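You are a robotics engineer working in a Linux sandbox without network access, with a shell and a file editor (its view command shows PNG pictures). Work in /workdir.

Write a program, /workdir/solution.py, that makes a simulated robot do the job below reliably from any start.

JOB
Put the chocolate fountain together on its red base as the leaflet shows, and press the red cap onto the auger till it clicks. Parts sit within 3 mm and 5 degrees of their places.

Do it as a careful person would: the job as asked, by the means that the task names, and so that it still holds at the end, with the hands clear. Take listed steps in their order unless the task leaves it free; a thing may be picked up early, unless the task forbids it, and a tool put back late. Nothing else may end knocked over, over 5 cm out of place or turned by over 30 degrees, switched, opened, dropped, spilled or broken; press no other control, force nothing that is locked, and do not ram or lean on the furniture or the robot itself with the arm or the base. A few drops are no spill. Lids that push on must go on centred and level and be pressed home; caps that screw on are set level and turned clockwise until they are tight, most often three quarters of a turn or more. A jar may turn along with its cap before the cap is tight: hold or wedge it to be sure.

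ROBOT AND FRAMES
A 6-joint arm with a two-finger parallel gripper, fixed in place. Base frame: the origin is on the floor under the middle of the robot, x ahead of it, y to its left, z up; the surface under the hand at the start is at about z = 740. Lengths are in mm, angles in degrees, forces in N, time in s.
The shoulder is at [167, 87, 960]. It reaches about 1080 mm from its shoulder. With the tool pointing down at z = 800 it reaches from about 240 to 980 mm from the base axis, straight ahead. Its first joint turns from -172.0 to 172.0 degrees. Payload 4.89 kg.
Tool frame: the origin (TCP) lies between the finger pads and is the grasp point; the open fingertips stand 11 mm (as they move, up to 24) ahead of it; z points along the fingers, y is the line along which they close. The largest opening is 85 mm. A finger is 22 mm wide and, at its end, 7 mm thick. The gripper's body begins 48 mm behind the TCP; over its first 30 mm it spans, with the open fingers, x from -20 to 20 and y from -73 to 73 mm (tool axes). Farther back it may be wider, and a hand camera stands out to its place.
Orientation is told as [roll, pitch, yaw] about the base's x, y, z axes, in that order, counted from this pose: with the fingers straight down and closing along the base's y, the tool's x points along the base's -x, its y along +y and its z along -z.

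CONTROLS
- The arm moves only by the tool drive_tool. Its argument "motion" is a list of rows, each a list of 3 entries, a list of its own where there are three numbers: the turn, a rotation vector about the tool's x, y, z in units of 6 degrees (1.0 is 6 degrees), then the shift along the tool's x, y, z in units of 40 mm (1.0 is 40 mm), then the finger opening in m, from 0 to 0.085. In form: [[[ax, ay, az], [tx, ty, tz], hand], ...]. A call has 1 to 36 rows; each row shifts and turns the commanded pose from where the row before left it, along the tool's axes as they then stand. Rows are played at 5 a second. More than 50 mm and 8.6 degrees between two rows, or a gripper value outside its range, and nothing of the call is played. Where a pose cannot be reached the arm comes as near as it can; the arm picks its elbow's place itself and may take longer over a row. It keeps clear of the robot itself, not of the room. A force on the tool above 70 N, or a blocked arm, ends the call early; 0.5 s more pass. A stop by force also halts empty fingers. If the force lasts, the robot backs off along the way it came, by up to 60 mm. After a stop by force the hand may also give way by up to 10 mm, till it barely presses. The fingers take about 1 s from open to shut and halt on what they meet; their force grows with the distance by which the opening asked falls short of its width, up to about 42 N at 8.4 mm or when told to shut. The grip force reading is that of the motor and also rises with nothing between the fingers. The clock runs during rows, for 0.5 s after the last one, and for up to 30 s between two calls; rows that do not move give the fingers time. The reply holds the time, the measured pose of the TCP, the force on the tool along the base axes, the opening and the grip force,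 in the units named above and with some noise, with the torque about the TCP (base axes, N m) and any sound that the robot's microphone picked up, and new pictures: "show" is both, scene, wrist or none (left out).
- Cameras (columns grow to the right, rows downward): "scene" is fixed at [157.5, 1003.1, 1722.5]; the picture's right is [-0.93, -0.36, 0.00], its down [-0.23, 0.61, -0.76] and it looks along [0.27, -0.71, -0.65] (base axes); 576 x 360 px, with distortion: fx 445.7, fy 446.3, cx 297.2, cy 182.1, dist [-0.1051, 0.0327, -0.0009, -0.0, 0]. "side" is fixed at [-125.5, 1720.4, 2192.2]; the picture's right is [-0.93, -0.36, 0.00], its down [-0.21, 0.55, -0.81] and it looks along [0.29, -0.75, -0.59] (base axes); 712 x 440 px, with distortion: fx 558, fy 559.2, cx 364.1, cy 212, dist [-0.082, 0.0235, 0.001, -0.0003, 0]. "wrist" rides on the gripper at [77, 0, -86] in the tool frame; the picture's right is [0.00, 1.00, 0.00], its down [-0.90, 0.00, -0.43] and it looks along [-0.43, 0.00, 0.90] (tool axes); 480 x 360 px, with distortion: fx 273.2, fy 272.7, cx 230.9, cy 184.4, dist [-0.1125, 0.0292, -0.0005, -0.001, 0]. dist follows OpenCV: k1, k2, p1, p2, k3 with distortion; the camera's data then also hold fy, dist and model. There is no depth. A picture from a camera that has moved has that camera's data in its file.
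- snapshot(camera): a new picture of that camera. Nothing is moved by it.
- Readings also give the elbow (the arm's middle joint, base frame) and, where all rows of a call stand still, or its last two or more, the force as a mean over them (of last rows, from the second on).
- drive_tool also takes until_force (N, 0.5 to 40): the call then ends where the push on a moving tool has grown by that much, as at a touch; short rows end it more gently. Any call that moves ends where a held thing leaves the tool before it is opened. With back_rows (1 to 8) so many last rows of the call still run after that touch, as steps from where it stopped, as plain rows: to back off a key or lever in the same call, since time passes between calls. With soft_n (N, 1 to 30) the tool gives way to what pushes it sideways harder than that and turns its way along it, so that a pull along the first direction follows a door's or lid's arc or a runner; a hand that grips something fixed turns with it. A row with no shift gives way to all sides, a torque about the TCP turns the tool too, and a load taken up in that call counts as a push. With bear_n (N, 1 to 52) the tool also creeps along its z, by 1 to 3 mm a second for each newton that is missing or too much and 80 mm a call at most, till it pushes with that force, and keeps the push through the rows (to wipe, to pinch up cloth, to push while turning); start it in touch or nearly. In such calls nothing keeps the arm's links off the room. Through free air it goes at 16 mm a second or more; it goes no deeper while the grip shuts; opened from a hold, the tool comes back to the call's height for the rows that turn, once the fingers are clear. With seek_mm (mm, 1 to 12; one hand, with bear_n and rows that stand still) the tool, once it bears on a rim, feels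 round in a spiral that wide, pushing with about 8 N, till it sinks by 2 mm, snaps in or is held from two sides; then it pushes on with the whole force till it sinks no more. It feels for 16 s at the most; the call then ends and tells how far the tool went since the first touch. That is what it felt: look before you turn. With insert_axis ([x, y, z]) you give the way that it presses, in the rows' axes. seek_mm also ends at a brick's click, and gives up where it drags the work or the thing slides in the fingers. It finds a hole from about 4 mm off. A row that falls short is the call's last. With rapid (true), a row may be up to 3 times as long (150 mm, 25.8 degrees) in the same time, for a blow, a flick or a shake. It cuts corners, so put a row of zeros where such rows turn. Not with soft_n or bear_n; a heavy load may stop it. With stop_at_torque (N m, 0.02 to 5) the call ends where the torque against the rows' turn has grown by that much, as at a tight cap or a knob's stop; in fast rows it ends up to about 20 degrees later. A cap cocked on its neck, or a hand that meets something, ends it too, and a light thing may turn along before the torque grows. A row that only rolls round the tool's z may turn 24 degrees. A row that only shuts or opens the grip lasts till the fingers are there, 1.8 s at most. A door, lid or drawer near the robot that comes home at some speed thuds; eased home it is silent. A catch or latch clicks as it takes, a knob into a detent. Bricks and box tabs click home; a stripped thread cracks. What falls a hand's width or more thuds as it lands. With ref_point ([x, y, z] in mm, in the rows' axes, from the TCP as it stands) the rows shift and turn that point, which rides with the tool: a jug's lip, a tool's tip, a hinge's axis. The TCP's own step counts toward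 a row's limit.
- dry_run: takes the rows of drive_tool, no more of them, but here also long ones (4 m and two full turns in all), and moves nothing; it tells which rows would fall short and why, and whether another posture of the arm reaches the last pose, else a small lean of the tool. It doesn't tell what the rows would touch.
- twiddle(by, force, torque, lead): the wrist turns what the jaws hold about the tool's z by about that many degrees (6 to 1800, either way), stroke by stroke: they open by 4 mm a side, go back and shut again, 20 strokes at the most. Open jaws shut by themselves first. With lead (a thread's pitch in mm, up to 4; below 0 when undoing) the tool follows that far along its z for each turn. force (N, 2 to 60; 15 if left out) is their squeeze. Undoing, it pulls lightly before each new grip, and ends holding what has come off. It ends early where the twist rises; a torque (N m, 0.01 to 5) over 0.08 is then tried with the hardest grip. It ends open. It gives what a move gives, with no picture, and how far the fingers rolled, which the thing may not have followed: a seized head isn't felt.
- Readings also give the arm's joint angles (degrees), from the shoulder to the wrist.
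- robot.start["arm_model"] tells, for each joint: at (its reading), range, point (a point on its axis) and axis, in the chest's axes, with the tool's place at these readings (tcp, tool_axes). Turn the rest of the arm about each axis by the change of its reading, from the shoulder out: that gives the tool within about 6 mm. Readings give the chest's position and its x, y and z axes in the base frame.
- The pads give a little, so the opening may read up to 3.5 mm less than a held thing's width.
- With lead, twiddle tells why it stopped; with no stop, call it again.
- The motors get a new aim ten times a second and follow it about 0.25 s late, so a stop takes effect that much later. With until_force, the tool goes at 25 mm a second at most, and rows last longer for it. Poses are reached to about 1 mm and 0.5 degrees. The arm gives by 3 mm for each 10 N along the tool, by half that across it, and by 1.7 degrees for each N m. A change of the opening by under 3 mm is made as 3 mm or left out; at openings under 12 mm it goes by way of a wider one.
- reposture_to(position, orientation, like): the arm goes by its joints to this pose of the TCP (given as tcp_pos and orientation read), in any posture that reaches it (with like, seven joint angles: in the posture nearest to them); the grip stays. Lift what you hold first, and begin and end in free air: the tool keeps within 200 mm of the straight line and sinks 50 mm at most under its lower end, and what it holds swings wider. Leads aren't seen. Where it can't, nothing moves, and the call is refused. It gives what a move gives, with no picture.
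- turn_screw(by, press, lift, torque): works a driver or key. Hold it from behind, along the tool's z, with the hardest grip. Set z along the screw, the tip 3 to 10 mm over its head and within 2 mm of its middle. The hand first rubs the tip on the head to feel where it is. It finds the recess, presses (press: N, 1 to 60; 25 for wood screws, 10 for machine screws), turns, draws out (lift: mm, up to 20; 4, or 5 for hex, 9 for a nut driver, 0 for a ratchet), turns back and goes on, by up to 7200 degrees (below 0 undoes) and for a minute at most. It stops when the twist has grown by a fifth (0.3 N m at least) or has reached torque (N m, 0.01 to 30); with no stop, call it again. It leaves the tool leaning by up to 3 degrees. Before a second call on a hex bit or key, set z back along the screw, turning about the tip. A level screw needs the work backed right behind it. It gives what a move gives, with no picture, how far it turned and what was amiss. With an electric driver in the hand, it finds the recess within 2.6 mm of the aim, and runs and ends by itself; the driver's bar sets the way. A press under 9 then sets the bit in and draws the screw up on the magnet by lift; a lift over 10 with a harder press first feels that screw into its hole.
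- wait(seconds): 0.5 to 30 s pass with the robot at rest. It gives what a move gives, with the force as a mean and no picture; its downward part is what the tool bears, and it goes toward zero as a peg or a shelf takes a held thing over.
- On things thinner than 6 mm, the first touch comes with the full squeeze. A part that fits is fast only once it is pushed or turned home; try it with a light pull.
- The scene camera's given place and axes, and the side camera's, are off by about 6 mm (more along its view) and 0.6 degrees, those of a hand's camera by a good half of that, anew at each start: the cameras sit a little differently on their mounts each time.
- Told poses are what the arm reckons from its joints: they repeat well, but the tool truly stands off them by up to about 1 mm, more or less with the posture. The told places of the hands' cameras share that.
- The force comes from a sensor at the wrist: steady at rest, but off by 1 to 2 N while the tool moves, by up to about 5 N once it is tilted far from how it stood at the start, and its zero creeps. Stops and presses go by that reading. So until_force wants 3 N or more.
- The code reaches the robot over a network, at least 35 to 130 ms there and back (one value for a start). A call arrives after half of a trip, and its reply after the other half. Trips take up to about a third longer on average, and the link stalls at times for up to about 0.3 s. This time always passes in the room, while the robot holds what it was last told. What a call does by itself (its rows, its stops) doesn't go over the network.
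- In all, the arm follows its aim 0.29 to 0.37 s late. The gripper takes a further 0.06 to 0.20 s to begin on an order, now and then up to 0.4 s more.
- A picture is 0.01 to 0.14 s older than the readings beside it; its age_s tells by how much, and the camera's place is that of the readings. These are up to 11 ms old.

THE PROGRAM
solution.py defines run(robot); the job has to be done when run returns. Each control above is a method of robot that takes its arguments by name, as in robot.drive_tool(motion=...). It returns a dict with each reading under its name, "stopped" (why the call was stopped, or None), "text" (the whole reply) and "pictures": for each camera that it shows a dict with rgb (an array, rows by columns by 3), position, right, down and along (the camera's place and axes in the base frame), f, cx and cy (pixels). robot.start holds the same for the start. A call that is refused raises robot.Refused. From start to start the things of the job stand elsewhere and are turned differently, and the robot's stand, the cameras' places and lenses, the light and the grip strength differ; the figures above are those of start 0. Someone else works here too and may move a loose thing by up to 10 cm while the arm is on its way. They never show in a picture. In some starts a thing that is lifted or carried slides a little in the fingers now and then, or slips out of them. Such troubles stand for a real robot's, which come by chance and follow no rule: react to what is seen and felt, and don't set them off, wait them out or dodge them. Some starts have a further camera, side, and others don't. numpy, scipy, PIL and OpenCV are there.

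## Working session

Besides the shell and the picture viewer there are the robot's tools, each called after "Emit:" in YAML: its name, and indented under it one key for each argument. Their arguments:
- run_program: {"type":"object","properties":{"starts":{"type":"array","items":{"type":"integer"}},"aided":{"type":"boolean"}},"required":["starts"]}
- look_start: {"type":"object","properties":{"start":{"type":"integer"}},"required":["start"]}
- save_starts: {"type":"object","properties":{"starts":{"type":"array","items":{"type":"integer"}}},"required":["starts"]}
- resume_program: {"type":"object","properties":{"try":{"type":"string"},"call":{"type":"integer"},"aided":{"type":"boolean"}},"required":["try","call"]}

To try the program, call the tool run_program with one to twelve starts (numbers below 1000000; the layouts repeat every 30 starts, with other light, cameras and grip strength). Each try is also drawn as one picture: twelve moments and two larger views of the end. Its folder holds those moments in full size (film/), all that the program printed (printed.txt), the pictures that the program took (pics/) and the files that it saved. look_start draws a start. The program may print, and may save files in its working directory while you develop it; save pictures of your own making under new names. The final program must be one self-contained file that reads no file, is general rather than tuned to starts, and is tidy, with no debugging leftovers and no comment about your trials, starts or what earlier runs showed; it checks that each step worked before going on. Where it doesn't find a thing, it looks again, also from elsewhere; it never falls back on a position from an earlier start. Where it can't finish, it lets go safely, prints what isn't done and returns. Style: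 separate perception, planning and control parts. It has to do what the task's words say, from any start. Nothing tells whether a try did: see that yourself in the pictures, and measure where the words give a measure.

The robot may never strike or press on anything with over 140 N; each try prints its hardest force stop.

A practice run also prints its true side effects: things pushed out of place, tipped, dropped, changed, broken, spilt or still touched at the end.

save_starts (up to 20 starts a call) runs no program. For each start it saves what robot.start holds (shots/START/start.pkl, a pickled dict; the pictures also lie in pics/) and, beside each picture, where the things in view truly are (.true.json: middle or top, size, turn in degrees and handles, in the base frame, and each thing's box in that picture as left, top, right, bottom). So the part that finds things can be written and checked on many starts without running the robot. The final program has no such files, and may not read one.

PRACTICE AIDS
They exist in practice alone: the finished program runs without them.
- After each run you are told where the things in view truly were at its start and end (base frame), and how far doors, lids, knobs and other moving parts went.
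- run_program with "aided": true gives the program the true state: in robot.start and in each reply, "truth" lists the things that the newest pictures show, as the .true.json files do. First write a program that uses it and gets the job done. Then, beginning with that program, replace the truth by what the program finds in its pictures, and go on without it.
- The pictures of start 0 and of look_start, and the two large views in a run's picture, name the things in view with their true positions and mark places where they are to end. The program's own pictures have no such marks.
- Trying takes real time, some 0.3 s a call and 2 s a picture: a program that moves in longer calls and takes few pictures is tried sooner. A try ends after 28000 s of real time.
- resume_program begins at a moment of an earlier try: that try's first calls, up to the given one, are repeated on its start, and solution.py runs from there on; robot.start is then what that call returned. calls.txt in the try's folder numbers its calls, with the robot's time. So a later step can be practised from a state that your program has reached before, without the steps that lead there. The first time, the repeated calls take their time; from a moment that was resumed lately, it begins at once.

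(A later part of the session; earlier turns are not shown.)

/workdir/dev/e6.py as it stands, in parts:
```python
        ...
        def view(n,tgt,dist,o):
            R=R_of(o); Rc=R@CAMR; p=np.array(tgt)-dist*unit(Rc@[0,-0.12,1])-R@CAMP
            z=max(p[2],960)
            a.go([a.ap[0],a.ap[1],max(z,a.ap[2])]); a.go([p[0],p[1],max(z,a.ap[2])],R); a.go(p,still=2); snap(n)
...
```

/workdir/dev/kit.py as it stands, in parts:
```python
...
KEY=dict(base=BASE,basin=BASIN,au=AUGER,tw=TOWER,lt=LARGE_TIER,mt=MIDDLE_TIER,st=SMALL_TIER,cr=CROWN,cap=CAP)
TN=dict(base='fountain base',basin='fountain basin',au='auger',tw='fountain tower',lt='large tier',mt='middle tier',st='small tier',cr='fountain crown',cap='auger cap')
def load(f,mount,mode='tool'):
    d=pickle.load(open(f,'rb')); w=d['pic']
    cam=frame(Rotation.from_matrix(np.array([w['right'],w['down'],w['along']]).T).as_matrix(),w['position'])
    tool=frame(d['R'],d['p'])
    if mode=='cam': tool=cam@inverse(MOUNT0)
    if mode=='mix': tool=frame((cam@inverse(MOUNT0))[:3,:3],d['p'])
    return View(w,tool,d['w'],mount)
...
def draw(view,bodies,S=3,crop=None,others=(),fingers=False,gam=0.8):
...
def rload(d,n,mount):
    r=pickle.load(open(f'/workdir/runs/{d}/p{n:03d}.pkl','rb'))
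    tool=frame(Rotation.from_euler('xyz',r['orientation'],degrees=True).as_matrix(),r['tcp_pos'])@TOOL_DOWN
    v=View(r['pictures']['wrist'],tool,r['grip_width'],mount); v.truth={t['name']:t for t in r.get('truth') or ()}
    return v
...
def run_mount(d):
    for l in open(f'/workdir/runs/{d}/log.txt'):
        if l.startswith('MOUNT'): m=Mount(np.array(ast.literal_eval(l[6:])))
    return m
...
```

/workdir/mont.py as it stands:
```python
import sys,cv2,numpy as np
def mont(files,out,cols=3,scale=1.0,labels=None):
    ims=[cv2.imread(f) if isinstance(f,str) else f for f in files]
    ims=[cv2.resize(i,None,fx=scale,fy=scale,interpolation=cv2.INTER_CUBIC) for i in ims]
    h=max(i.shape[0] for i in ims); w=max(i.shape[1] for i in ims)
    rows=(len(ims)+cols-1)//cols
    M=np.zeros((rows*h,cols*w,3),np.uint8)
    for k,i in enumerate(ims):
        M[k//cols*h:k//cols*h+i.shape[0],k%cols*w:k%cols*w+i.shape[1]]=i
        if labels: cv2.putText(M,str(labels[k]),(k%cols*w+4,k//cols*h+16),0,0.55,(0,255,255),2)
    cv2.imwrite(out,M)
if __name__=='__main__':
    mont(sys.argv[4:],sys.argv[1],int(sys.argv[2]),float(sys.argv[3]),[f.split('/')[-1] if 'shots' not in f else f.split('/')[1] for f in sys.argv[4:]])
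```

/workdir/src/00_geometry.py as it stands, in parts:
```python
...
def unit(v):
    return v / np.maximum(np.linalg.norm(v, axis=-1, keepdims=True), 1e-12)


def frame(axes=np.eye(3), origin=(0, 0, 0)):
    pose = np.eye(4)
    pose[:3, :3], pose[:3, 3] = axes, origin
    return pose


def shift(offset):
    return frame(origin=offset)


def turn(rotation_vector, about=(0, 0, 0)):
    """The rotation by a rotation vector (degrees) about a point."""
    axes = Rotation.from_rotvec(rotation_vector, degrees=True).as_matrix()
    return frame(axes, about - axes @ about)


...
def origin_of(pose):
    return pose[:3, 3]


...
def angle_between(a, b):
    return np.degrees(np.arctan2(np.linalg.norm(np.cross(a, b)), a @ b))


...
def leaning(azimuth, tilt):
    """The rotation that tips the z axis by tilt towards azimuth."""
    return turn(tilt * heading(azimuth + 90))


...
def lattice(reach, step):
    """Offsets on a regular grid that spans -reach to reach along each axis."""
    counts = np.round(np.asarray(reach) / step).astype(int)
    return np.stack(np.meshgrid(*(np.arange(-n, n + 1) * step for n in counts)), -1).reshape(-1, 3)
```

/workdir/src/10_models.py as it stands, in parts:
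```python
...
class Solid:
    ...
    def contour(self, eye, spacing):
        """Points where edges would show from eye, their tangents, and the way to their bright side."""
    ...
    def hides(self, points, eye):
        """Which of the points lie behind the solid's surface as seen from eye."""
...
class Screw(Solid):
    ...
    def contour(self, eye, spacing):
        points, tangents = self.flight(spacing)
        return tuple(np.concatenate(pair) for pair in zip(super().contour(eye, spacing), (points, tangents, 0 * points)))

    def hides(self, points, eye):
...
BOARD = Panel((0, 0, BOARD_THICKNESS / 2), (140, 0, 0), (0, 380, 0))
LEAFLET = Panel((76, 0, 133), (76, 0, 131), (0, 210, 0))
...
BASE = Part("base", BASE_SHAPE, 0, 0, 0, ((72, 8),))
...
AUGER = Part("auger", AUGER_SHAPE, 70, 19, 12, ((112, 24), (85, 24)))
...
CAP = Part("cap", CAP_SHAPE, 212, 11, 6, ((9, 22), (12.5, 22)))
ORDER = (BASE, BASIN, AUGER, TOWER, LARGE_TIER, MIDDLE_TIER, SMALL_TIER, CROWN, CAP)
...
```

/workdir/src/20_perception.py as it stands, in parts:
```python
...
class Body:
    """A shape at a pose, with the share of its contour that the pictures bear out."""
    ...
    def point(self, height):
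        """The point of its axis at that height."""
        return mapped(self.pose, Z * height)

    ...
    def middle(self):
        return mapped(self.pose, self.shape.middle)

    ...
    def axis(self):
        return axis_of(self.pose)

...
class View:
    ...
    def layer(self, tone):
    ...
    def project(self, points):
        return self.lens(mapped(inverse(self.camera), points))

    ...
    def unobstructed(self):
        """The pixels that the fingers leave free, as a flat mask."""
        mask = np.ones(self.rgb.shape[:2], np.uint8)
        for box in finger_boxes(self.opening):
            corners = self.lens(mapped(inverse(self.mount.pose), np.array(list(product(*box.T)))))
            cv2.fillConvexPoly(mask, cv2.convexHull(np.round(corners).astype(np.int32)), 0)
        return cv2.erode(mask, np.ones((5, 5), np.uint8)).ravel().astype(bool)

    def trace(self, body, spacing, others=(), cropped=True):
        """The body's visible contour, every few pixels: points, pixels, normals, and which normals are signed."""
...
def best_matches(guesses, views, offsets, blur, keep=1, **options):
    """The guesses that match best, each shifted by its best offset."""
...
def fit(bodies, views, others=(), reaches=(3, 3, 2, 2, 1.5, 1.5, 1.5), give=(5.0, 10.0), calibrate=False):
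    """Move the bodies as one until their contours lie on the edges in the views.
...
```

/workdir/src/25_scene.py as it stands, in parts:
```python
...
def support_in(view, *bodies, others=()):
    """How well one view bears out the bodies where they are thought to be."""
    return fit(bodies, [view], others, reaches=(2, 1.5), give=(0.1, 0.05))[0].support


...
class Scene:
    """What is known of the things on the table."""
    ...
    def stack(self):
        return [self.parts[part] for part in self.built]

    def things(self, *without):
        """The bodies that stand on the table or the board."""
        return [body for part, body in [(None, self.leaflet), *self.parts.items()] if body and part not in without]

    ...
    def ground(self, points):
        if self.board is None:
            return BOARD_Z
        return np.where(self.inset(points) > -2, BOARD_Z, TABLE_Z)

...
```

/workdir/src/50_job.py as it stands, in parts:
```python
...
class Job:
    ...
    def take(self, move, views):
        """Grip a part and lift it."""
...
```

```bash
cd /workdir && cat > dev/dropset.py <<'E'
exec(open('/workdir/dev/kit.py').read())
BYNAME={p.name:p for p in ORDER}; SHORT={p:k for k,p in KEY.items()}
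def dropset():
    out=[]
    for f in sorted(glob.glob('/workdir/runs/014_start*/drop*.pkl')):
        D=pickle.load(open(f,'rb')); d=f.split('/')[-2]; D['run']=d; D['part']=BYNAME[D['part']]
        D['pics']=sorted(n for n in (int(g[-7:-4]) for g in glob.glob(f'/workdir/runs/{d}/p[0-9][0-9][0-9].pkl')) if n<=D['last'])[-8:]
        out.append(D)
    return out
def dviews(D):
    m=run_mount(D['run']); V=[rload(D['run'],n,m) for n in D['pics']]
    T={}
    for v in V: T.update(v.truth)
    return V,T
def dscene(D):
    sc=Scene(); sc.board=Body(BOARD,D['board']); sc.leaflet=Body(LEAFLET,D['leaflet']) if D['leaflet'] is not None else None
    sc.built=[BYNAME[n] for n in D['built']]; sc.clutter=0
    sc.parts={BYNAME[n]:Body(BYNAME[n].shape.plain if BYNAME[n] in sc.built else BYNAME[n].shape,p,0.5) for n,p in D['parts'].items()}
    return sc
E
cat > /tmp/a.py <<'E'
exec(open('/workdir/dev/dropset.py').read())
S=dropset(); print(len(S))
ims=[];lab=[]
for D in S:
    V,T=dviews(D); t=T[TN[SHORT[D['part']]]]
    if t['tilt']>10:
        v=max(V,key=lambda v:-np.linalg.norm((v.project(np.array(t['centre']))-(240,140))))
        c=np.clip(v.project(np.array(t['centre'])),75,np.array([480,360])-75).astype(int)
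        ims.append(cv2.resize(v.rgb[c[1]-75:c[1]+75,c[0]-75:c[0]+75,::-1].astype('u1'),None,fx=1.5,fy=1.5)); lab.append(f"{D['run'][9:]} {SHORT[D['part']]} {t['tilt']}")
mont(ims,'v/a.png',7,1,lab)
E
python /tmp/a.py
```

```text
61
```

View /workdir/v/a.png

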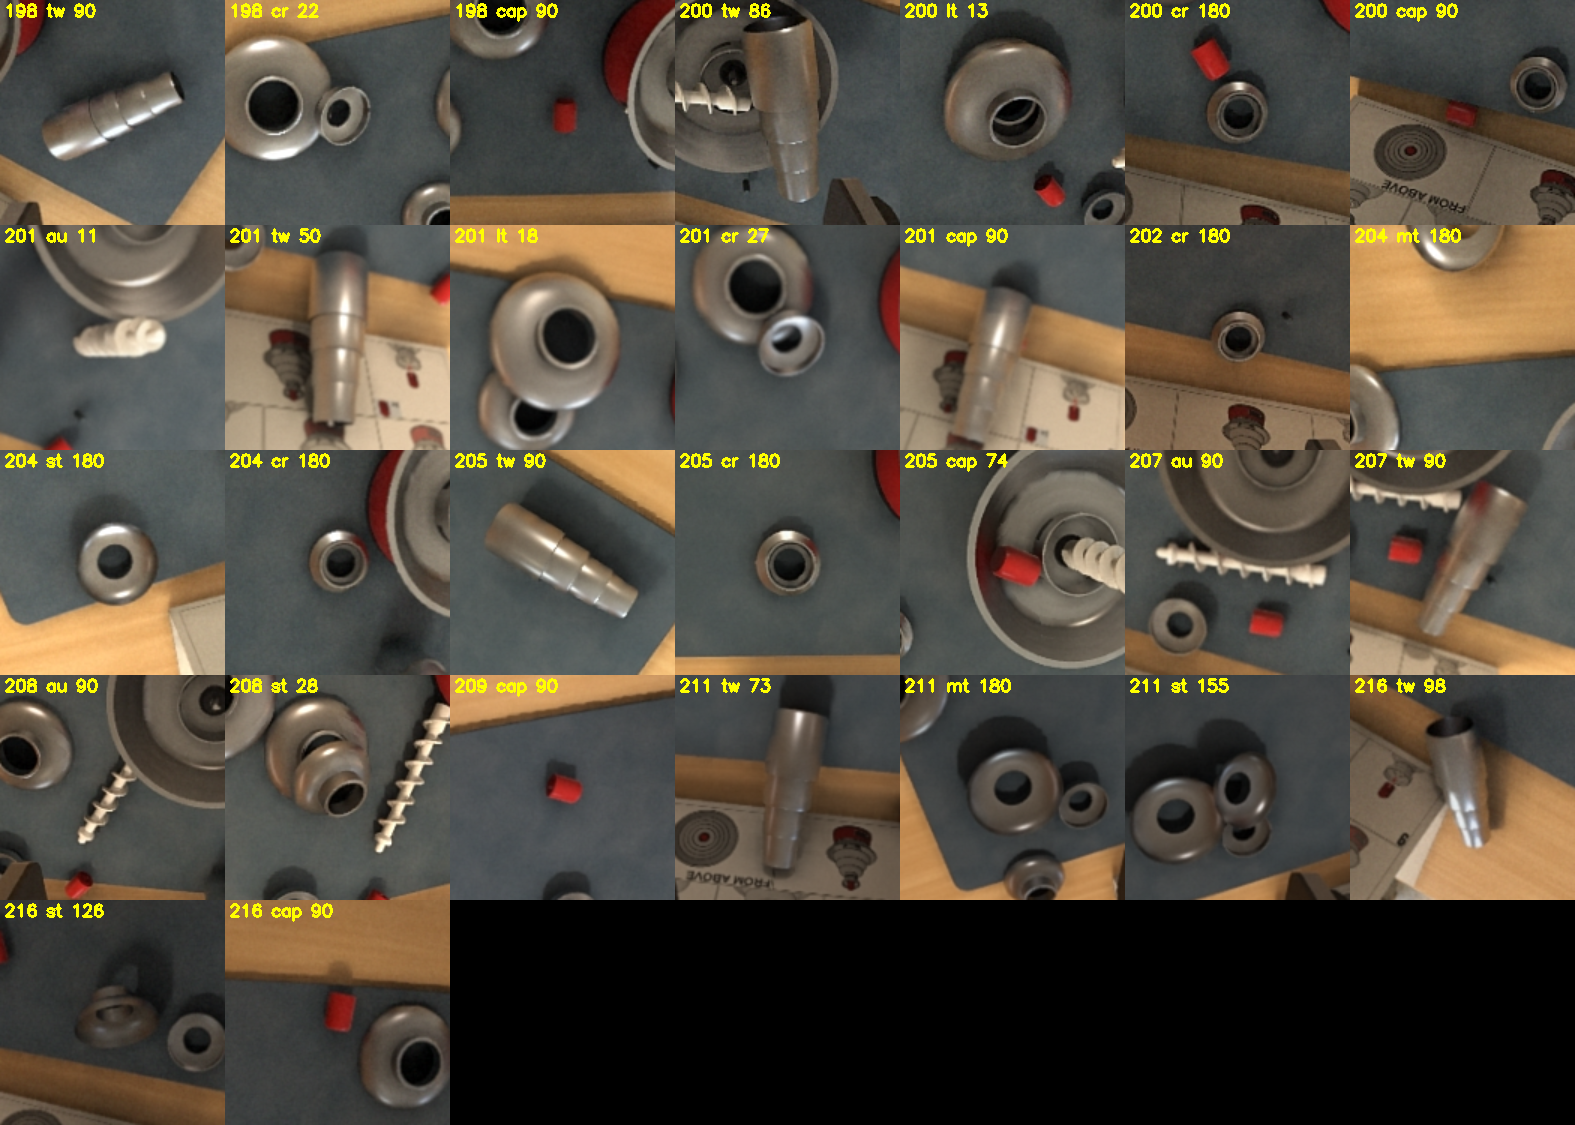

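```bash
cd /workdir && cp -r src /tmp/src_013 && cat > /tmp/sw.py <<'E'
def tippings(step):
    """Rotations that tip the z axis every way, about step degrees apart."""
    return np.array([leaning(azimuth, tilt) for tilt in np.arange(0, 180.1, step) for azimuth in
                     np.linspace(0, 360, max(round(360 * np.sin(np.radians(tilt)) / step), 1), endpoint=False)])

ASPECTS = tippings(15)[:, :3, 2]
from functools import cache
@cache
def aspects(shape, count=56):
    """For each way of looking at the shape: some points of its contour about its middle, their tangents, and the way to their bright side."""
    table = []
    for way in ASPECTS:
        eye = shape.middle + 400 * way
        points, tangents, bright = shape.contour(eye, shape.height / 20)
        shown = np.flatnonzero(~shape.hides(points, eye))
        chosen = shown[np.linspace(0, len(shown) - 1, count).astype(int)]
        table.append([points[chosen] - shape.middle, tangents[chosen], bright[chosen]])
    return np.array(table, np.float32)

BINS, PAD = 8, 60
CHANCE = 0.15
def evidence(view, tone, known, blur):
    """Half-size maps that tell, for each slant of an edge, how much each pixel speaks for one that no known body explains."""
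    fresh = np.ones(view.rgb.shape[:2], np.uint8)
    for body in known:
        for column, row in view.trace(body, 1.5, [o for o in known if o is not body])[1]:
            cv2.circle(fresh, (round(column), round(row)), 2, 0, -1)
    edges = view.layer(tone).edges * fresh[..., None]
    pairs = (cv2.GaussianBlur(edges, (0, 0), blur) * 2.5 * blur).reshape(*fresh.shape, 2, 2)
    pairs /= np.maximum(np.linalg.norm(pairs, axis=-1, keepdims=True), 1)
    angle = np.arange(2 * BINS) * np.pi / BINS
    plain, signed = (pairs[::2, ::2, k] @ np.array([np.cos(n * angle), np.sin(n * angle)]) - CHANCE for k, n in ((0, 2), (1, 1)))
    maps = np.concatenate([plain, signed * SW], axis=2) * view.unobstructed.reshape(*fresh.shape, 1)[::2, ::2]
    return np.pad(maps.transpose(2, 0, 1), ((0, 0), (PAD, PAD), (PAD, PAD))).astype(np.float32)
SW=2.0
def sweep(shape, axes, middles, offsets, view, maps):
    """How much the view speaks for the shape in each pose (axes, middle), shifted by each of the offsets."""
    centre = middles.mean(0)
    pixel = view.project(centre)
    if np.abs(pixel / view.centre - 1).max() > 1.3:
        return 0.0
    ways = np.einsum("nij,ni->nj", axes, origin_of(view.camera) - middles)
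    points, tangents, bright = np.einsum("nij,nkpj->knpi", axes, aspects(shape)[(ways @ ASPECTS.T).argmax(1)], optimize=True)
    points += middles[:, None]
    pixels = view.project(points)
    normals = (view.project(points + 0.1 * tangents) - pixels)[..., ::-1] * (1, -1)
    side = ((view.project(points + 0.1 * bright) - pixels) * normals).sum(-1)
    slant = np.round(np.arctan2(normals[..., 1], normals[..., 0]) / np.pi * BINS + BINS * (side < 0)).astype(int) % (2 * BINS)
    _, rows, columns = maps.shape
    place = np.clip(np.round(pixels / 2) + PAD, PAD // 2, np.array([columns, rows]) - PAD // 2 - 1).astype(np.int32)
    slide = np.clip(np.round((view.project(centre + offsets) - pixel) / 2), -PAD // 2, PAD // 2).astype(np.int32)
    index = (((slant + 2 * BINS * bright.any(-1)) * rows + place[..., 1]) * columns + place[..., 0]).astype(np.int32)
    return maps.ravel().take(index[..., None] + (slide[:, 1] * columns + slide[:, 0])).mean(1)

def candidates(sc, part, views, centre, reach, blur=3.0, tile=60., step=6., keep=12):
    shape = part.shape; known = sc.things(part)
    maps = [evidence(v, "red" if part is CAP else shape.tone, known, blur) for v in views]
    extent = np.hypot(shape.radius, shape.height / 2)
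    turns = tippings(90 / max(np.ceil(extent / 10), 4))
    if isinstance(shape, Screw): turns = np.concatenate([turns @ turn(spin * Z) for spin in (0, 120, 240)])
    axes = turns[:, :3, :3]
    rest = -((shape.skin - shape.middle) @ axes[:, 2].T).min(0)
    cells = [(np.array([*spot[:2], sc.ground(spot)]) + Z * rest[:, None], lattice((tile / 2, tile / 2, 0), step)) for spot in centre + lattice((*reach, 0), tile)]
    if part is not BASE:
        top = max(b.point(b.shape.height)[2] for b in sc.stack)
        for spot in sc.stack[0].point(62) + lattice((tile, tile, 0), tile):
            for z in np.arange(spot[2] + 9, top + 9, 18):
                cells.append((np.array([*spot[:2], z]) + Z * rest[:, None], lattice((tile / 2, tile / 2, 6), step)))
    found = []
    for middles, offsets in cells:
        scores = sum(sweep(shape, axes, middles, offsets, v, m) for v, m in zip(views, maps)) + np.zeros((len(axes), len(offsets)))
        for k in np.argsort(-scores.max(1))[:3]:
            found.append(Body(shape, frame(axes[k], middles[k] + offsets[scores[k].argmax()]) @ shift(-shape.middle), scores[k].max()))
    found.sort(key=lambda b: -b.support)
    distinct = []
    for b in found:
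        if all(np.linalg.norm(b.middle - o.middle) > 12 or angle_between(b.axis, o.axis) > 35 for o in distinct):
            distinct.append(b)
            if len(distinct) == keep: break
    return distinct
E
cat > /tmp/b.py <<'E'
exec(open('/workdir/dev/dropset.py').read()); exec(open('/tmp/sw.py').read())
S=dropset()[int(sys.argv[1])::2]
for D in S:
    V,T=dviews(D); p=D['part']; t=T[TN[SHORT[p]]]; sc=dscene(D)
    # correct the made-up obstacles: drop them
    if t['tilt']<10 and len(sys.argv)<3: continue
    t0=time.time()
    C=candidates(sc,p,V,sc.board.middle,(300,540))
    ok=[np.linalg.norm(b.middle-t['centre'])<14 and abs(angle_between(b.axis,Z)-t['tilt'])<22 for b in C]
    r=ok.index(True) if any(ok) else -1
    print(D['run'][9:],SHORT[p].ljust(3),str(t['tilt']).rjust(3),'rank',r,'score %.2f'%(C[r].support if r>=0 else 0),'best far %.2f'%max([b.support for b in C if np.linalg.norm(b.middle-t['centre'])>30]+[0]),'near', C[0].middle-t['centre'],round(angle_between(C[0].axis,Z)),'%.0fs'%(time.time()-t0),flush=True)
E
export OMP_NUM_THREADS=1 OPENBLAS_NUM_THREADS=1; (python /tmp/b.py 0 > /tmp/b0.txt 2>&1 & python /tmp/b.py 1 > /tmp/b1.txt 2>&1; wait); cat /tmp/b0.txt /tmp/b1.txt | sort
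```

```text
198 cap  90 rank -1 score 0.00 best far 0.01 near [-1.85  1.17  4.52] 68 8s
198 cr   22 rank 2 score 2.65 best far 2.91 near [309.15  99.17  -5.11] 45 7s
198 tw   90 rank -1 score 0.00 best far 1.20 near [ 280.15 -211.83   32.81] 146 24s
200 cap  90 rank 0 score 1.23 best far 0.00 near [ 2.47 -1.72 -0.06] 90 6s
200 cr  180 rank -1 score 0.00 best far 3.06 near [-0.53 -4.72  9.53] 158 5s
200 lt   13 rank 0 score 2.84 best far 1.96 near [ 1.47 -2.72  0.04] 13 14s
200 tw   86 rank 10 score 0.70 best far 1.17 near [ 265.47 -258.72  -81.09] 112 19s
201 au   11 rank 0 score 0.57 best far 0.40 near [-0.44 -1.44  0.04] 11 51s
201 cap  90 rank -1 score 0.00 best far 0.13 near [-295.44  -45.53   80.68] 45 4s
201 cr   27 rank 2 score 2.77 best far 2.80 near [ 233.56 -116.44   -6.11] 45 6s
201 lt   18 rank 0 score 2.68 best far 1.28 near [-0.44  0.56 -0.97] 13 14s
201 tw   50 rank -1 score 0.00 best far 1.60 near [  36.56 -188.44  -11.42] 124 16s
202 cr  180 rank -1 score 0.00 best far 3.43 near [-5.78 -1.58  9.53] 158 7s
204 cr  180 rank -1 score 0.00 best far 3.15 near [215.74 -29.12   1.89] 45 8s
204 mt  180 rank -1 score 0.00 best far 1.67 near [466.74  64.88  22.64] 30 16s
204 st  180 rank 0 score 3.58 best far 2.24 near [-2.26 -0.12  5.17] 162 9s
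205 cap  74 rank 0 score 0.64 best far 0.09 near [3.4  3.24 0.3 ] 90 8s
205 cr  180 rank 0 score 4.21 best far 3.31 near [ 0.9  -1.12  0.  ] 180 7s
205 tw   90 rank 4 score 0.99 best far 1.25 near [ 366.9  -191.12   27.37] 135 26s
207 au   90 rank -1 score 0.00 best far 0.53 near [ 158.62 -146.67   34.15] 135 54s
207 tw   90 rank -1 score 0.00 best far 1.38 near [ 136.62 -248.67    6.94] 113 18s
208 au   90 rank -1 score 0.00 best far 0.42 near [222.14 -89.09  23.27] 124 52s
208 st   28 rank 2 score 1.92 best far 2.31 near [220.14   7.91  -7.42] 108 8s
209 cap  90 rank 0 score 0.94 best far 0.11 near [ 1.66  0.04 -0.03] 90 7s
211 mt  180 rank 0 score 3.09 best far 1.77 near [-1.59 -0.93  0.  ] 180 11s
211 st  155 rank 0 score 3.03 best far 2.28 near [ 2.41  3.07 -1.84] 162 8s
211 tw   73 rank -1 score 0.00 best far 1.62 near [ 60.41 -91.93   0.52] 124 16s
216 cap  90 rank 0 score 1.11 best far 0.09 near [-4.04  2.16 -0.24] 90 7s
216 st  126 rank 6 score 1.31 best far 1.86 near [134.96  92.16  -1.44] 108 9s
216 tw   98 rank -1 score 0.00 best far 0.97 near [  55.96 -360.84   15.91] 112 23s
```

```bash
cd /workdir && cat > dev/droptruth.py <<'E'
exec(open('/workdir/dev/dropset.py').read())
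S=dropset()[int(sys.argv[1])::2]; out={}
for D in S:
    V,T=dviews(D); sc=dscene(D); poses={}
    for p in ORDER:
        if p in sc.built: continue
        t=T.get(TN[SHORT[p]])
        if t is None: continue
        c=np.array(t['centre']); old=sc.parts.get(p)
        if old and np.linalg.norm(old.middle-c)<2.5 and abs(angle_between(old.axis,Z)-t['tilt'])<3 and (t['tilt']<3 or (p is CAP and np.linalg.norm(old.middle-c)>0.01) ): poses[p.name]=(old.pose,-1); continue
        az=range(0,360,6) if 3<t['tilt']<177 else [0]
        G=[Body(p.shape,shift(c)@leaning(a,t['tilt'])@turn(s*Z)@shift(-p.shape.middle)) for a in az for s in (range(0,360,45) if p is AUGER else [0])]
        W=sorted(V,key=lambda v:np.linalg.norm(v.project(c)-(240,160)))[:4]
        R=best_matches(G,W,lattice((1,1,1),1.0),1.5,keep=4,others=sc.stack)
        b=max((fit([r],W,sc.stack,give=(1.0,2.0))[0] for r in R),key=lambda b:b.support)
        poses[p.name]=(b.pose,b.support)
        if p is D['part']: print(D['run'][9:],SHORT[p],t['tilt'],round(b.support,2),b.middle-c,round(angle_between(b.axis,Z)),flush=True)
    out[D['run'],D['last']]=poses
pickle.dump(out,open(f'/workdir/dev/droptruth{sys.argv[1]}.pkl','wb'))
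E
cat >> dev/dropset.py <<'E'
_DT={}
for f in glob.glob('/workdir/dev/droptruth?.pkl'): _DT.update(pickle.load(open(f,'rb')))
def tscene(D):
    """the scene with true poses; gives it without the dropped part, and that part's body"""
    sc=dscene(D)
    for n,(pose,s) in _DT[D['run'],D['last']].items(): sc.parts[BYNAME[n]]=Body(BYNAME[n].shape,pose,0.5)
    return sc,sc.parts.pop(D['part'])
E
export OMP_NUM_THREADS=1 OPENBLAS_NUM_THREADS=1; (python dev/droptruth.py 0 > /tmp/b0.txt 2>&1 & python dev/droptruth.py 1 > /tmp/b1.txt 2>&1; wait); cat /tmp/b0.txt /tmp/b1.txt | sort | awk '$3>10'
```

```text
198 cap 90 0.57 [0.81 0.83 0.67] 90
198 cr 22 0.59 [ 0.25  0.37 -0.13] 22
198 tw 90 0.42 [-0.2   0.73 -0.54] 89
200 cap 90 0.38 [-0.29 -1.13  0.29] 90
200 cr 180 0.48 [ 1.25 -1.08  1.02] 180
200 lt 13 0.55 [ 0.77  0.06 -0.4 ] 13
200 tw 86 0.44 [-0.04 -0.28 -0.36] 87
201 au 11 0.38 [ 1.04 -0.58  0.08] 11
201 cap 90 0.23 [-0.84  1.67  1.25] 90
201 cr 27 0.45 [ 0.62 -1.5  -0.88] 28
201 lt 18 0.45 [ 0.82 -0.51 -1.52] 18
201 tw 50 0.34 [ 0.86 -0.65 -0.4 ] 49
202 cr 180 0.43 [ 0.08 -1.19  0.21] 180
204 cr 180 0.41 [0.28 0.76 0.43] 179
204 mt 180 0.59 [-0.08 -1.29  0.98] 180
204 st 180 0.41 [-0.91  1.42 -0.03] 179
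205 cap 74 0.47 [0.78 0.35 0.9 ] 74
205 cr 180 0.49 [0.98 1.07 0.98] 180
205 tw 90 0.37 [-0.    1.4  -0.02] 90
207 au 90 0.46 [0.09 1.06 1.2 ] 90
207 tw 90 0.34 [-0.43  0.29 -0.57] 90
208 au 90 0.5 [0.73 0.19 0.47] 90
208 st 28 0.6 [ 0.23  0.09 -0.2 ] 28
209 cap 90 0.45 [-0.71 -0.34  1.12] 90
211 mt 180 0.43 [ 0.65 -0.16  0.17] 179
211 st 155 0.42 [-0.27  0.62 -0.25] 155
211 tw 73 0.34 [ 0.77  0.03 -0.49] 73
216 cap 90 0.59 [-1.29  0.57  1.59] 89
216 st 126 0.42 [-0.9   0.58  0.6 ] 126
216 tw 98 0.36 [ 0.72  0.24 -0.69] 99
```

```bash
cd /workdir && cat > /tmp/sw.py <<'E'
def tippings(step, most=180):
    """Rotations that tip the z axis every way, about step degrees apart."""
    return np.array([leaning(azimuth, tilt) for tilt in np.arange(0, most + 0.1, step) for azimuth in
                     np.linspace(0, 360, max(round(360 * np.sin(np.radians(tilt)) / step), 1), endpoint=False)])

ASPECTS = tippings(15)[:, :3, 2]
from functools import cache
@cache
def aspects(shape, count=56):
    table, lengths = [], []
    for way in ASPECTS:
        eye = shape.middle + 400 * way
        points, tangents, bright = shape.contour(eye, 2.0)
        shown = np.flatnonzero(~shape.hides(points, eye))
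        run = np.cumsum(np.linalg.norm(np.cross(tangents[shown], way), axis=1))
        chosen = shown[np.searchsorted(run, (np.arange(count) + 0.5) / count * run[-1])]
        table.append([points[chosen] - shape.middle, tangents[chosen], bright[chosen]]); lengths.append(run[-1])
    return np.array(table, np.float32), np.array(lengths) / np.mean(lengths)

BINS, PAD = 8, 100
CHANCE = 0.15
def unexplained(view, known):
    fresh = view.unobstructed.reshape(view.rgb.shape[:2]).astype(np.uint8)
    for body in known:
        for column, row in view.trace(body, 2.0, [o for o in known if o is not body])[1]:
            cv2.circle(fresh, (round(column), round(row)), 2, 0, -1)
    return fresh
def evidence(view, tone, fresh, blur):
    edges = view.layer(tone).edges * fresh[..., None]
    pairs = (cv2.GaussianBlur(edges, (0, 0), blur) * 2.5 * blur).reshape(*fresh.shape, 2, 2)
    pairs /= np.maximum(np.linalg.norm(pairs, axis=-1, keepdims=True), 1)
    angle = np.arange(2 * BINS, dtype=np.float32) * np.pi / BINS
    plain, signed = (np.maximum(pairs[:, :, k] @ np.array([np.cos(n * angle), np.sin(n * angle)]), FLOOR) - CHANCE for k, n in ((0, 2), (1, 1)))
    maps = 50 * np.concatenate([plain, signed * SW], axis=2) * view.unobstructed.reshape(*fresh.shape, 1)
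    return np.pad(maps.round().astype(np.int8).transpose(2, 0, 1), ((0, 0), (PAD, PAD), (PAD, PAD)))
SW=1.0; FLOOR=-1; LEN=0
def sweep(shape, axes, middles, offsets, view, maps):
    centre = middles.mean(0)
    pixel = view.project(centre)
    if np.abs(pixel / view.centre - 1).max() > 1.3:
        return 0.0
    ways = np.einsum("nij,ni->nj", axes, origin_of(view.camera) - middles)
    table, lengths = aspects(shape); which = (ways @ ASPECTS.T).argmax(1)
    points, tangents, bright = (table[which] @ axes.transpose(0, 2, 1)[:, None].astype(np.float32)).transpose(1, 0, 2, 3)
    points = points + middles[:, None]
    pixels = view.project(points)
    normals = (view.project(points + 0.1 * tangents) - pixels)[..., ::-1] * (1, -1)
    side = ((view.project(points + 0.1 * bright) - pixels) * normals).sum(-1)
    slant = np.round(np.arctan2(normals[..., 1], normals[..., 0]) / np.pi * BINS + BINS * (side < 0)).astype(int) % (2 * BINS)
    _, rows, columns = maps.shape
    place = np.clip(np.round(pixels) + PAD, PAD // 2, np.array([columns, rows]) - PAD // 2 - 1).astype(int)
    slide = np.clip(np.round(view.project(centre + offsets) - pixel), -PAD // 2, PAD // 2).astype(int)
    index = ((slant + 2 * BINS * bright.any(-1)) * rows + place[..., 1]) * columns + place[..., 0]
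    return maps.ravel().take(index[..., None] + (slide[:, 1] * columns + slide[:, 0])).sum(1, np.int16) / (50 * 56) * lengths[which, None] ** LEN

def candidates(sc, part, views, centre, reach, blur=3.0, tile=60., step=6., keep=150, fine=1.5):
    shape = part.shape; known = sc.things(part); tone = "red" if part is CAP else shape.tone
    fresh = [unexplained(v, known) for v in views]
    maps = [evidence(v, tone, f, blur) for v, f in zip(views, fresh)]
    extent = np.hypot(shape.radius, shape.height / 2); ang = 90 / max(np.ceil(extent / 10), 4)
    turns = tippings(ang)
    if isinstance(shape, Screw): turns = np.concatenate([turns @ turn(spin * Z) for spin in (0, 120, 240)])
    axes = turns[:, :3, :3]
    rest = -((shape.skin - shape.middle) @ axes[:, 2].T).min(0)
    cells = [(np.array([*spot[:2], sc.ground(spot)]) + Z * rest[:, None], lattice((tile / 2, tile / 2, 0), step)) for spot in centre + lattice((*reach, 0), tile)]
    if part is not BASE:
        top = max(b.point(b.shape.height)[2] for b in sc.stack)
        for spot in sc.stack[0].point(62) + lattice((tile, tile, 0), tile):
            for z in np.arange(spot[2] + 9, top + 9, 18):
                cells.append((np.array([*spot[:2], z]) + Z * rest[:, None], lattice((tile / 2, tile / 2, 0), step)))
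    def best(axes, middles, offsets, maps, n):
        scores = sum(sweep(shape, axes, middles, offsets, v, m) for v, m in zip(views, maps)) + np.zeros((len(axes), len(offsets)))
        return [Body(shape, frame(axes[k], middles[k] + offsets[scores[k].argmax()]) @ shift(-shape.middle), scores[k].max()) for k in np.argsort(-scores.max(1))[:n]]
    def distinct(found, keep):
        out = []
        for b in sorted(found, key=lambda b: -b.support):
            if all(np.linalg.norm(b.middle - o.middle) > 12 or b.axis @ o.axis < 0.9 for o in out):
                out.append(b)
                if len(out) == keep: break
        return out
    rough = distinct([b for middles, offsets in cells for b in best(axes, middles, offsets, maps, 8)], keep)
    maps = [evidence(v, tone, f, fine) for v, f in zip(views, fresh)]
    tips = tippings(ang / 3, ang)[:, :3, :3]
    tips = np.array([leaning(a, t)[:3,:3] for t, n in ((0, 1), (ang / 3, 6), (2 * ang / 3, 12)) for a in np.arange(n) * 360 / n])
    ref = [best(b.pose[:3, :3] @ tips, b.middle + np.zeros((len(tips), 3)), lattice((7.5, 7.5, 10), 2.5), maps, 1)[0] for b in rough]
    return rough, distinct(ref, 20)
E
cat > /tmp/b.py <<'E'
exec(open('/workdir/dev/dropset.py').read()); exec(open('/tmp/sw.py').read())
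kw={}; exec(sys.argv[2]) if len(sys.argv)>2 else 0
S=[D for D in dropset() if tscene(D)[1].axis[2]<0.985][int(sys.argv[1])::2]
for D in S:
    V,T=dviews(D); p=D['part']; sc,tb=tscene(D)
    t0=time.time()
    out=''
    for C in candidates(sc,p,V,sc.board.middle,(300,540),**kw):
        ok=[np.linalg.norm(b.middle-tb.middle)<14 and (abs(b.axis@tb.axis) if p in (CAP,AUGER) else b.axis@tb.axis)>0.88 for b in C]
        r=ok.index(True) if any(ok) else -1
        out+=' | rank %3d %.2f vs %.2f'%(r,C[r].support if r>=0 else 0,max([b.support for b,o in zip(C,ok) if not o]+[0]))
    print(D['run'][9:],SHORT[p].ljust(3),'%3d'%angle_between(tb.axis,Z),out,'%.0fs'%(time.time()-t0),flush=True)
E
cat > dev/par.sh <<'E'
#!/bin/sh
# par.sh script args: runs halves 0 and 1 in parallel
export OMP_NUM_THREADS=1 OPENBLAS_NUM_THREADS=1; s=$1; shift
python $s 0 "$@" > /tmp/b0.txt 2>&1 & python $s 1 "$@" > /tmp/b1.txt 2>&1; wait; cat /tmp/b0.txt /tmp/b1.txt
E
chmod +x dev/par.sh; dev/par.sh /tmp/b.py | sort -k2,2 -s
```

```text
201 au   10  | rank   0 0.70 vs 0.41 | rank   0 0.66 vs 0.37 35s
207 au   90  | rank  -1 0.00 vs 0.56 | rank  -1 0.00 vs 0.41 33s
208 au   90  | rank  50 0.13 vs 0.40 | rank   0 0.62 vs 0.55 35s
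198 cap  89  | rank   0 1.04 vs 0.04 | rank   0 1.54 vs 0.60 6s
200 cap  89  | rank   0 1.36 vs 1.14 | rank   0 1.72 vs 1.12 5s
205 cap  73  | rank   0 0.84 vs 0.41 | rank   0 1.14 vs 0.79 6s
201 cap  90  | rank  -1 0.00 vs 0.14 | rank  -1 0.00 vs 0.19 5s
209 cap  89  | rank   0 1.09 vs 0.84 | rank   0 1.27 vs 1.12 5s
216 cap  88  | rank   0 1.28 vs 0.83 | rank   0 1.91 vs 0.88 5s
201 cr   27  | rank   0 2.88 vs 2.86 | rank   0 2.40 vs 1.85 6s
202 cr  179  | rank   0 4.18 vs 3.97 | rank   1 3.33 vs 3.47 6s
198 cr   21  | rank   1 2.82 vs 2.86 | rank   0 2.50 vs 2.11 6s
200 cr  179  | rank   0 4.93 vs 4.72 | rank   0 4.07 vs 3.84 6s
204 cr  179  | rank   5 2.08 vs 3.04 | rank   2 1.95 vs 2.07 6s
205 cr  179  | rank   0 4.41 vs 4.03 | rank   0 4.04 vs 3.55 6s
200 lt   12  | rank   0 2.71 vs 2.06 | rank   0 1.81 vs 1.05 12s
201 lt   17  | rank   0 2.56 vs 1.30 | rank   0 1.87 vs 1.26 12s
204 mt  179  | rank  -1 0.00 vs 1.64 | rank  -1 0.00 vs 1.16 12s
211 mt  179  | rank   0 3.08 vs 1.93 | rank   0 2.49 vs 0.95 9s
204 st  178  | rank   0 3.48 vs 2.67 | rank   0 3.04 vs 1.83 8s
208 st   28  | rank   3 1.98 vs 2.56 | rank   1 1.83 vs 2.07 7s
211 st  154  | rank   0 2.77 vs 2.49 | rank   0 2.47 vs 1.76 7s
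216 st  126  | rank   1 1.64 vs 1.93 | rank   0 1.66 vs 1.59 8s
198 tw   89  | rank   0 1.28 vs 1.01 | rank   0 1.31 vs 0.81 15s
201 tw   48  | rank   5 1.07 vs 1.71 | rank   0 1.39 vs 1.22 12s
205 tw   90  | rank   0 1.29 vs 1.12 | rank   0 1.20 vs 1.01 18s
207 tw   89  | rank  14 0.73 vs 1.36 | rank   0 0.98 vs 0.94 13s
211 tw   72  | rank  12 0.82 vs 1.75 | rank   0 1.17 vs 1.07 13s
200 tw   86  | rank   2 1.07 vs 1.13 | rank   1 0.91 vs 1.00 14s
216 tw   99  | rank  53 0.46 vs 1.08 | rank   8 0.62 vs 0.80 15s
```

```bash
cd /workdir && cat >> /tmp/sw.py <<'E'
POW=2
def evidence2(view, tone, fresh, blur):
    edges = (view.layer(tone).edges * fresh[..., None]).reshape(*fresh.shape, 2, 2)
    strength = np.linalg.norm(edges[:, :, 0], axis=-1)
    maps = []
    for k, n in ((0, 2), (1, 1)):
        for angle in np.arange(2 * BINS) * np.pi / BINS:
            agreement = np.maximum(unit(edges[:, :, k]) @ np.float32([np.cos(n * angle), np.sin(n * angle)]), 0) ** (POW * 4 // n // n)
            maps.append((np.minimum(cv2.GaussianBlur(agreement * strength, (0, 0), blur) * 2.5 * blur, 1) - CHANCE) * (SW if k else 1))
    maps = 50 * np.array(maps) * view.unobstructed.reshape(fresh.shape)
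    return np.pad(maps.round().astype(np.int8), ((0, 0), (PAD, PAD), (PAD, PAD)))
E
sed -i 's/^S=\[D for D in dropset() if/S=[D for D in dropset() if SHORT[D["part"]] in kw.get("only","au tw").split() and/; s/\*\*kw):/**{k:v for k,v in kw.items() if k!="only"}):/' /tmp/b.py
dev/par.sh /tmp/b.py 'evidence=evidence2;CHANCE=0.25' | sort -k2,2 -s;  dev/par.sh /tmp/b.py 'evidence=evidence2;CHANCE=0.25;LEN=1' | sort -k2,2 -s
```

```text
201 au   10  | rank  11 0.73 vs 0.83 | rank   1 0.18 vs 0.21 38s
207 au   90  | rank  76 0.42 vs 0.99 | rank  -1 0.00 vs 0.22 42s
208 au   90  | rank   0 1.26 vs 1.20 | rank   1 0.85 vs 0.86 41s
198 tw   89  | rank   0 1.68 vs 1.62 | rank   0 1.06 vs 0.76 19s
205 tw   90  | rank   2 1.53 vs 1.82 | rank   0 0.97 vs 0.87 20s
207 tw   89  | rank   0 1.32 vs 1.29 | rank   0 0.64 vs 0.59 18s
211 tw   72  | rank   1 1.33 vs 1.36 | rank   0 0.85 vs 0.50 17s
200 tw   86  | rank  16 1.20 vs 1.60 | rank   4 0.58 vs 0.81 18s
201 tw   48  | rank   0 1.65 vs 1.31 | rank   0 1.15 vs 0.58 16s
216 tw   99  | rank   3 1.01 vs 1.21 | rank   2 0.50 vs 0.53 20s
201 au   10  | rank  13 0.59 vs 0.82 | rank   0 0.13 vs 0.13 41s
207 au   90  | rank  83 0.44 vs 1.03 | rank  -1 0.00 vs 0.07 39s
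208 au   90  | rank   0 1.35 vs 1.30 | rank   1 0.92 vs 0.94 37s
198 tw   89  | rank   3 1.65 vs 1.86 | rank   0 1.04 vs 0.69 20s
205 tw   90  | rank  21 1.34 vs 2.05 | rank   1 0.84 vs 0.87 22s
207 tw   89  | rank   5 1.18 vs 1.55 | rank   1 0.57 vs 0.65 18s
211 tw   72  | rank   4 1.21 vs 1.50 | rank   0 0.77 vs 0.43 16s
200 tw   86  | rank  24 1.14 vs 1.57 | rank   7 0.57 vs 0.81 19s
201 tw   48  | rank   0 1.79 vs 1.50 | rank   0 1.24 vs 0.38 17s
216 tw   99  | rank  35 0.80 vs 1.86 | rank   8 0.39 vs 0.79 19s
```

```bash
cd /workdir && cat > /tmp/c.py <<'E'
exec(open('/workdir/dev/dropset.py').read()); exec(open('/tmp/sw.py').read())
ims=[]
for D in dropset():
    if (D['run'][9:],SHORT[D['part']]) in (('207','au'),('204','mt')):
        V,T=dviews(D); sc,tb=tscene(D); p=D['part']; known=sc.things(p)
        print([round(support_in(v,tb,others=known),2) for v in V],[len(v.trace(tb,3.,known)[0]) for v in V], sc.board.middle)
        for ev,ch in ((evidence,0.15),(evidence2,0.25)):
          CHANCE=ch
          for blur in (3,2,1.5):
            print(blur,[np.round(sweep(p.shape,tb.pose[None,:3,:3],tb.middle[None],np.zeros((1,3)),v,ev(v,'colour',unexplained(v,known),blur))+np.zeros((1,1)),2).item() for v in V])
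        ims+=[draw(v,[tb],S=2,crop=80,others=known) for v in V if len(v.trace(tb,3.,known)[0])>10]
mont(ims,'v/a.png',4,1)
E
python /tmp/c.py
```

```text
[np.float64(0.5), np.float64(0.43), np.float64(0.0), np.float64(0.39), np.float64(0.0), np.float64(0.0), np.float64(0.0), np.float64(0.0)] [48, 17, 0, 17, 0, 0, 0, 0] [610.74  87.88 744.5 ]
3 [0.3, 0.13, 0.0, 0.13, 0.0, 0.0, 0.0, 0.0]
2 [0.28, 0.12, 0.0, 0.12, 0.0, 0.0, 0.0, 0.0]
1.5 [0.25, 0.12, 0.0, 0.11, 0.0, 0.0, 0.0, 0.0]
3 [0.27, 0.12, 0.0, 0.12, 0.0, 0.0, 0.0, 0.0]
2 [0.24, 0.11, 0.0, 0.11, 0.0, 0.0, 0.0, 0.0]
1.5 [0.2, 0.1, 0.0, 0.1, 0.0, 0.0, 0.0, 0.0]
[np.float64(0.32), np.float64(0.4), np.float64(0.1), np.float64(0.0), np.float64(0.07), np.float64(0.17), np.float64(0.48), np.float64(0.11)] [40, 121, 74, 0, 16, 92, 122, 125] [616.62 252.33 744.5 ]
3 [-0.05, 0.01, -0.12, -0.14, -0.15, 0.17, 0.05, -0.03]
2 [-0.04, 0.05, -0.11, -0.14, -0.14, 0.19, 0.14, 0.02]
1.5 [-0.04, 0.08, -0.1, -0.15, -0.13, 0.18, 0.19, 0.05]
3 [-0.04, 0.07, 0.05, -0.02, -0.13, 0.3, 0.14, 0.15]
2 [-0.07, 0.04, -0.02, -0.09, -0.16, 0.22, 0.14, 0.08]
1.5 [-0.09, 0.02, -0.06, -0.13, -0.18, 0.16, 0.14, 0.05]
```

View /workdir/v/a.png

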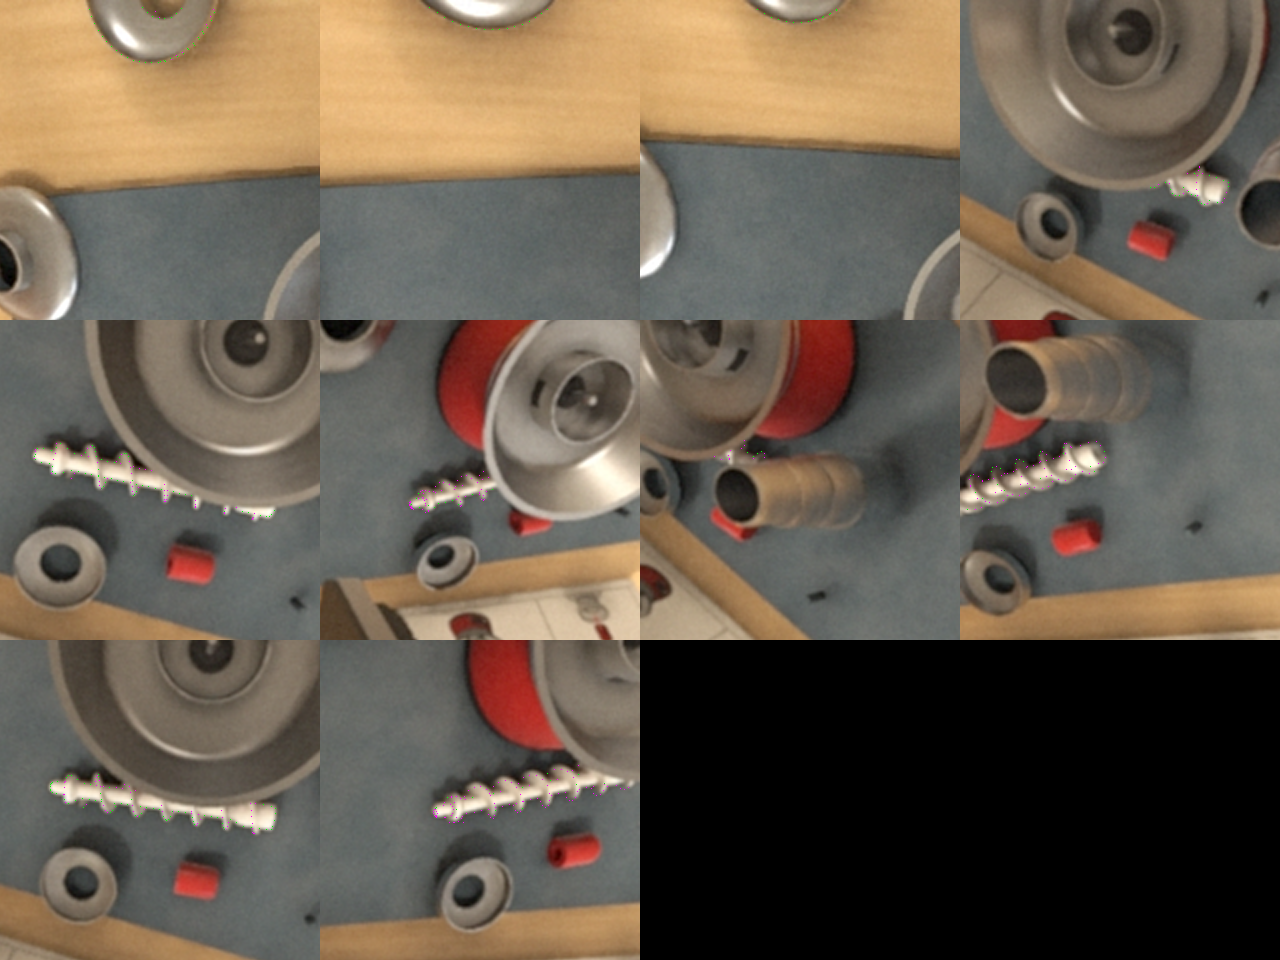

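```bash
cd /workdir && python - <<'E'
s=open('/tmp/sw.py').read()
s=s.replace("scores = sum(sweep(shape, axes, middles, offsets, v, m) for","scores = sum(np.maximum(sweep(shape, axes, middles, offsets, v, m), CLIP) for").replace("SW=1.0;","CLIP=0; SW=1.0;")
open('/tmp/sw.py','w').write(s)
s=open('/tmp/b.py').read()
s=s.replace("    print(D['run']","""    known=sc.things(p); F=[fit([b],V,known)[0] for b in C[:6]]; good=lambda b:np.linalg.norm(b.middle-tb.middle)<6 and b.axis@tb.axis>0.97
    out+=' | fit %.2f vs %.2f'%(max([b.support for b in F if good(b)]+[0]),max([b.support for b in F if not good(b)]+[0]))
    print(D['run']""")
open('/tmp/b.py','w').write(s)
E
dev/par.sh /tmp/b.py 'evidence=evidence2;CHANCE=0.2;kw=dict(only="au tw cr st mt lt cap")' | sort -k2,2 -s
```

```text
201 au   10  | rank   9 1.02 vs 1.15 | rank   1 0.47 vs 0.53 | fit 0.26 vs 0.26 40s
207 au   90  | rank  39 0.90 vs 1.31 | rank  -1 0.00 vs 0.58 | fit 0.00 vs 0.30 40s
208 au   90  | rank   0 1.58 vs 1.57 | rank   0 1.21 vs 1.19 | fit 0.40 vs 0.37 41s
198 cap  89  | rank   0 1.42 vs 0.62 | rank   0 1.59 vs 0.58 | fit 0.60 vs 0.47 10s
200 cap  89  | rank   0 1.58 vs 1.40 | rank   0 1.41 vs 0.86 | fit 0.41 vs 0.38 10s
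205 cap  73  | rank   0 1.01 vs 0.81 | rank   0 1.04 vs 0.63 | fit 0.45 vs 0.29 11s
201 cap  90  | rank 114 0.07 vs 0.38 | rank  -1 0.00 vs 0.33 | fit 0.00 vs 0.21 10s
209 cap  89  | rank   0 1.11 vs 0.89 | rank   0 1.08 vs 0.85 | fit 0.49 vs 0.51 10s
216 cap  88  | rank   0 1.31 vs 0.79 | rank   0 1.58 vs 0.56 | fit 0.58 vs 0.49 11s
201 cr   27  | rank   0 2.76 vs 2.62 | rank   0 2.02 vs 1.47 | fit 0.44 vs 0.42 10s
202 cr  179  | rank   0 4.56 vs 4.38 | rank   1 2.92 vs 3.12 | fit 0.39 vs 0.40 11s
198 cr   21  | rank   1 2.71 vs 2.76 | rank   0 2.21 vs 1.76 | fit 0.58 vs 0.41 11s
200 cr  179  | rank   0 4.89 vs 4.73 | rank   0 3.41 vs 3.32 | fit 0.43 vs 0.41 10s
204 cr  179  | rank   8 2.35 vs 3.03 | rank   0 1.82 vs 1.69 | fit 0.40 vs 0.42 11s
205 cr  179  | rank   0 4.39 vs 3.87 | rank   0 3.57 vs 3.06 | fit 0.49 vs 0.45 10s
200 lt   12  | rank   0 2.63 vs 2.05 | rank   0 1.53 vs 0.92 | fit 0.49 vs 0.47 16s
201 lt   17  | rank   0 2.46 vs 1.38 | rank   0 1.65 vs 0.90 | fit 0.45 vs 0.29 17s
204 mt  179  | rank  -1 0.00 vs 1.83 | rank  -1 0.00 vs 1.16 | fit 0.00 vs 0.27 16s
211 mt  179  | rank   0 2.79 vs 1.57 | rank   0 2.12 vs 0.68 | fit 0.39 vs 0.43 14s
204 st  178  | rank   0 3.21 vs 2.49 | rank   0 2.56 vs 1.71 | fit 0.35 vs 0.55 13s
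208 st   28  | rank   4 2.02 vs 2.56 | rank   1 1.54 vs 1.77 | fit 0.56 vs 0.51 12s
211 st  154  | rank   1 2.25 vs 2.28 | rank   0 2.00 vs 1.44 | fit 0.41 vs 0.60 13s
216 st  126  | rank   0 2.14 vs 1.81 | rank   0 1.40 vs 1.38 | fit 0.41 vs 0.61 13s
198 tw   89  | rank   0 1.96 vs 1.93 | rank   0 1.34 vs 1.07 | fit 0.42 vs 0.24 21s
201 tw   48  | rank   0 1.98 vs 1.59 | rank   0 1.47 vs 0.89 | fit 0.31 vs 0.25 18s
205 tw   90  | rank   5 1.79 vs 2.15 | rank   0 1.22 vs 1.19 | fit 0.33 vs 0.27 23s
207 tw   89  | rank   0 1.67 vs 1.55 | rank   0 0.99 vs 0.86 | fit 0.34 vs 0.30 18s
211 tw   72  | rank   0 1.68 vs 1.63 | rank   0 1.19 vs 0.78 | fit 0.34 vs 0.41 19s
200 tw   86  | rank  19 1.45 vs 1.91 | rank   6 0.83 vs 1.08 | fit 0.00 vs 0.25 20s
216 tw   99  | rank   5 1.27 vs 1.48 | rank   2 0.75 vs 0.80 | fit 0.37 vs 0.31 21s
```

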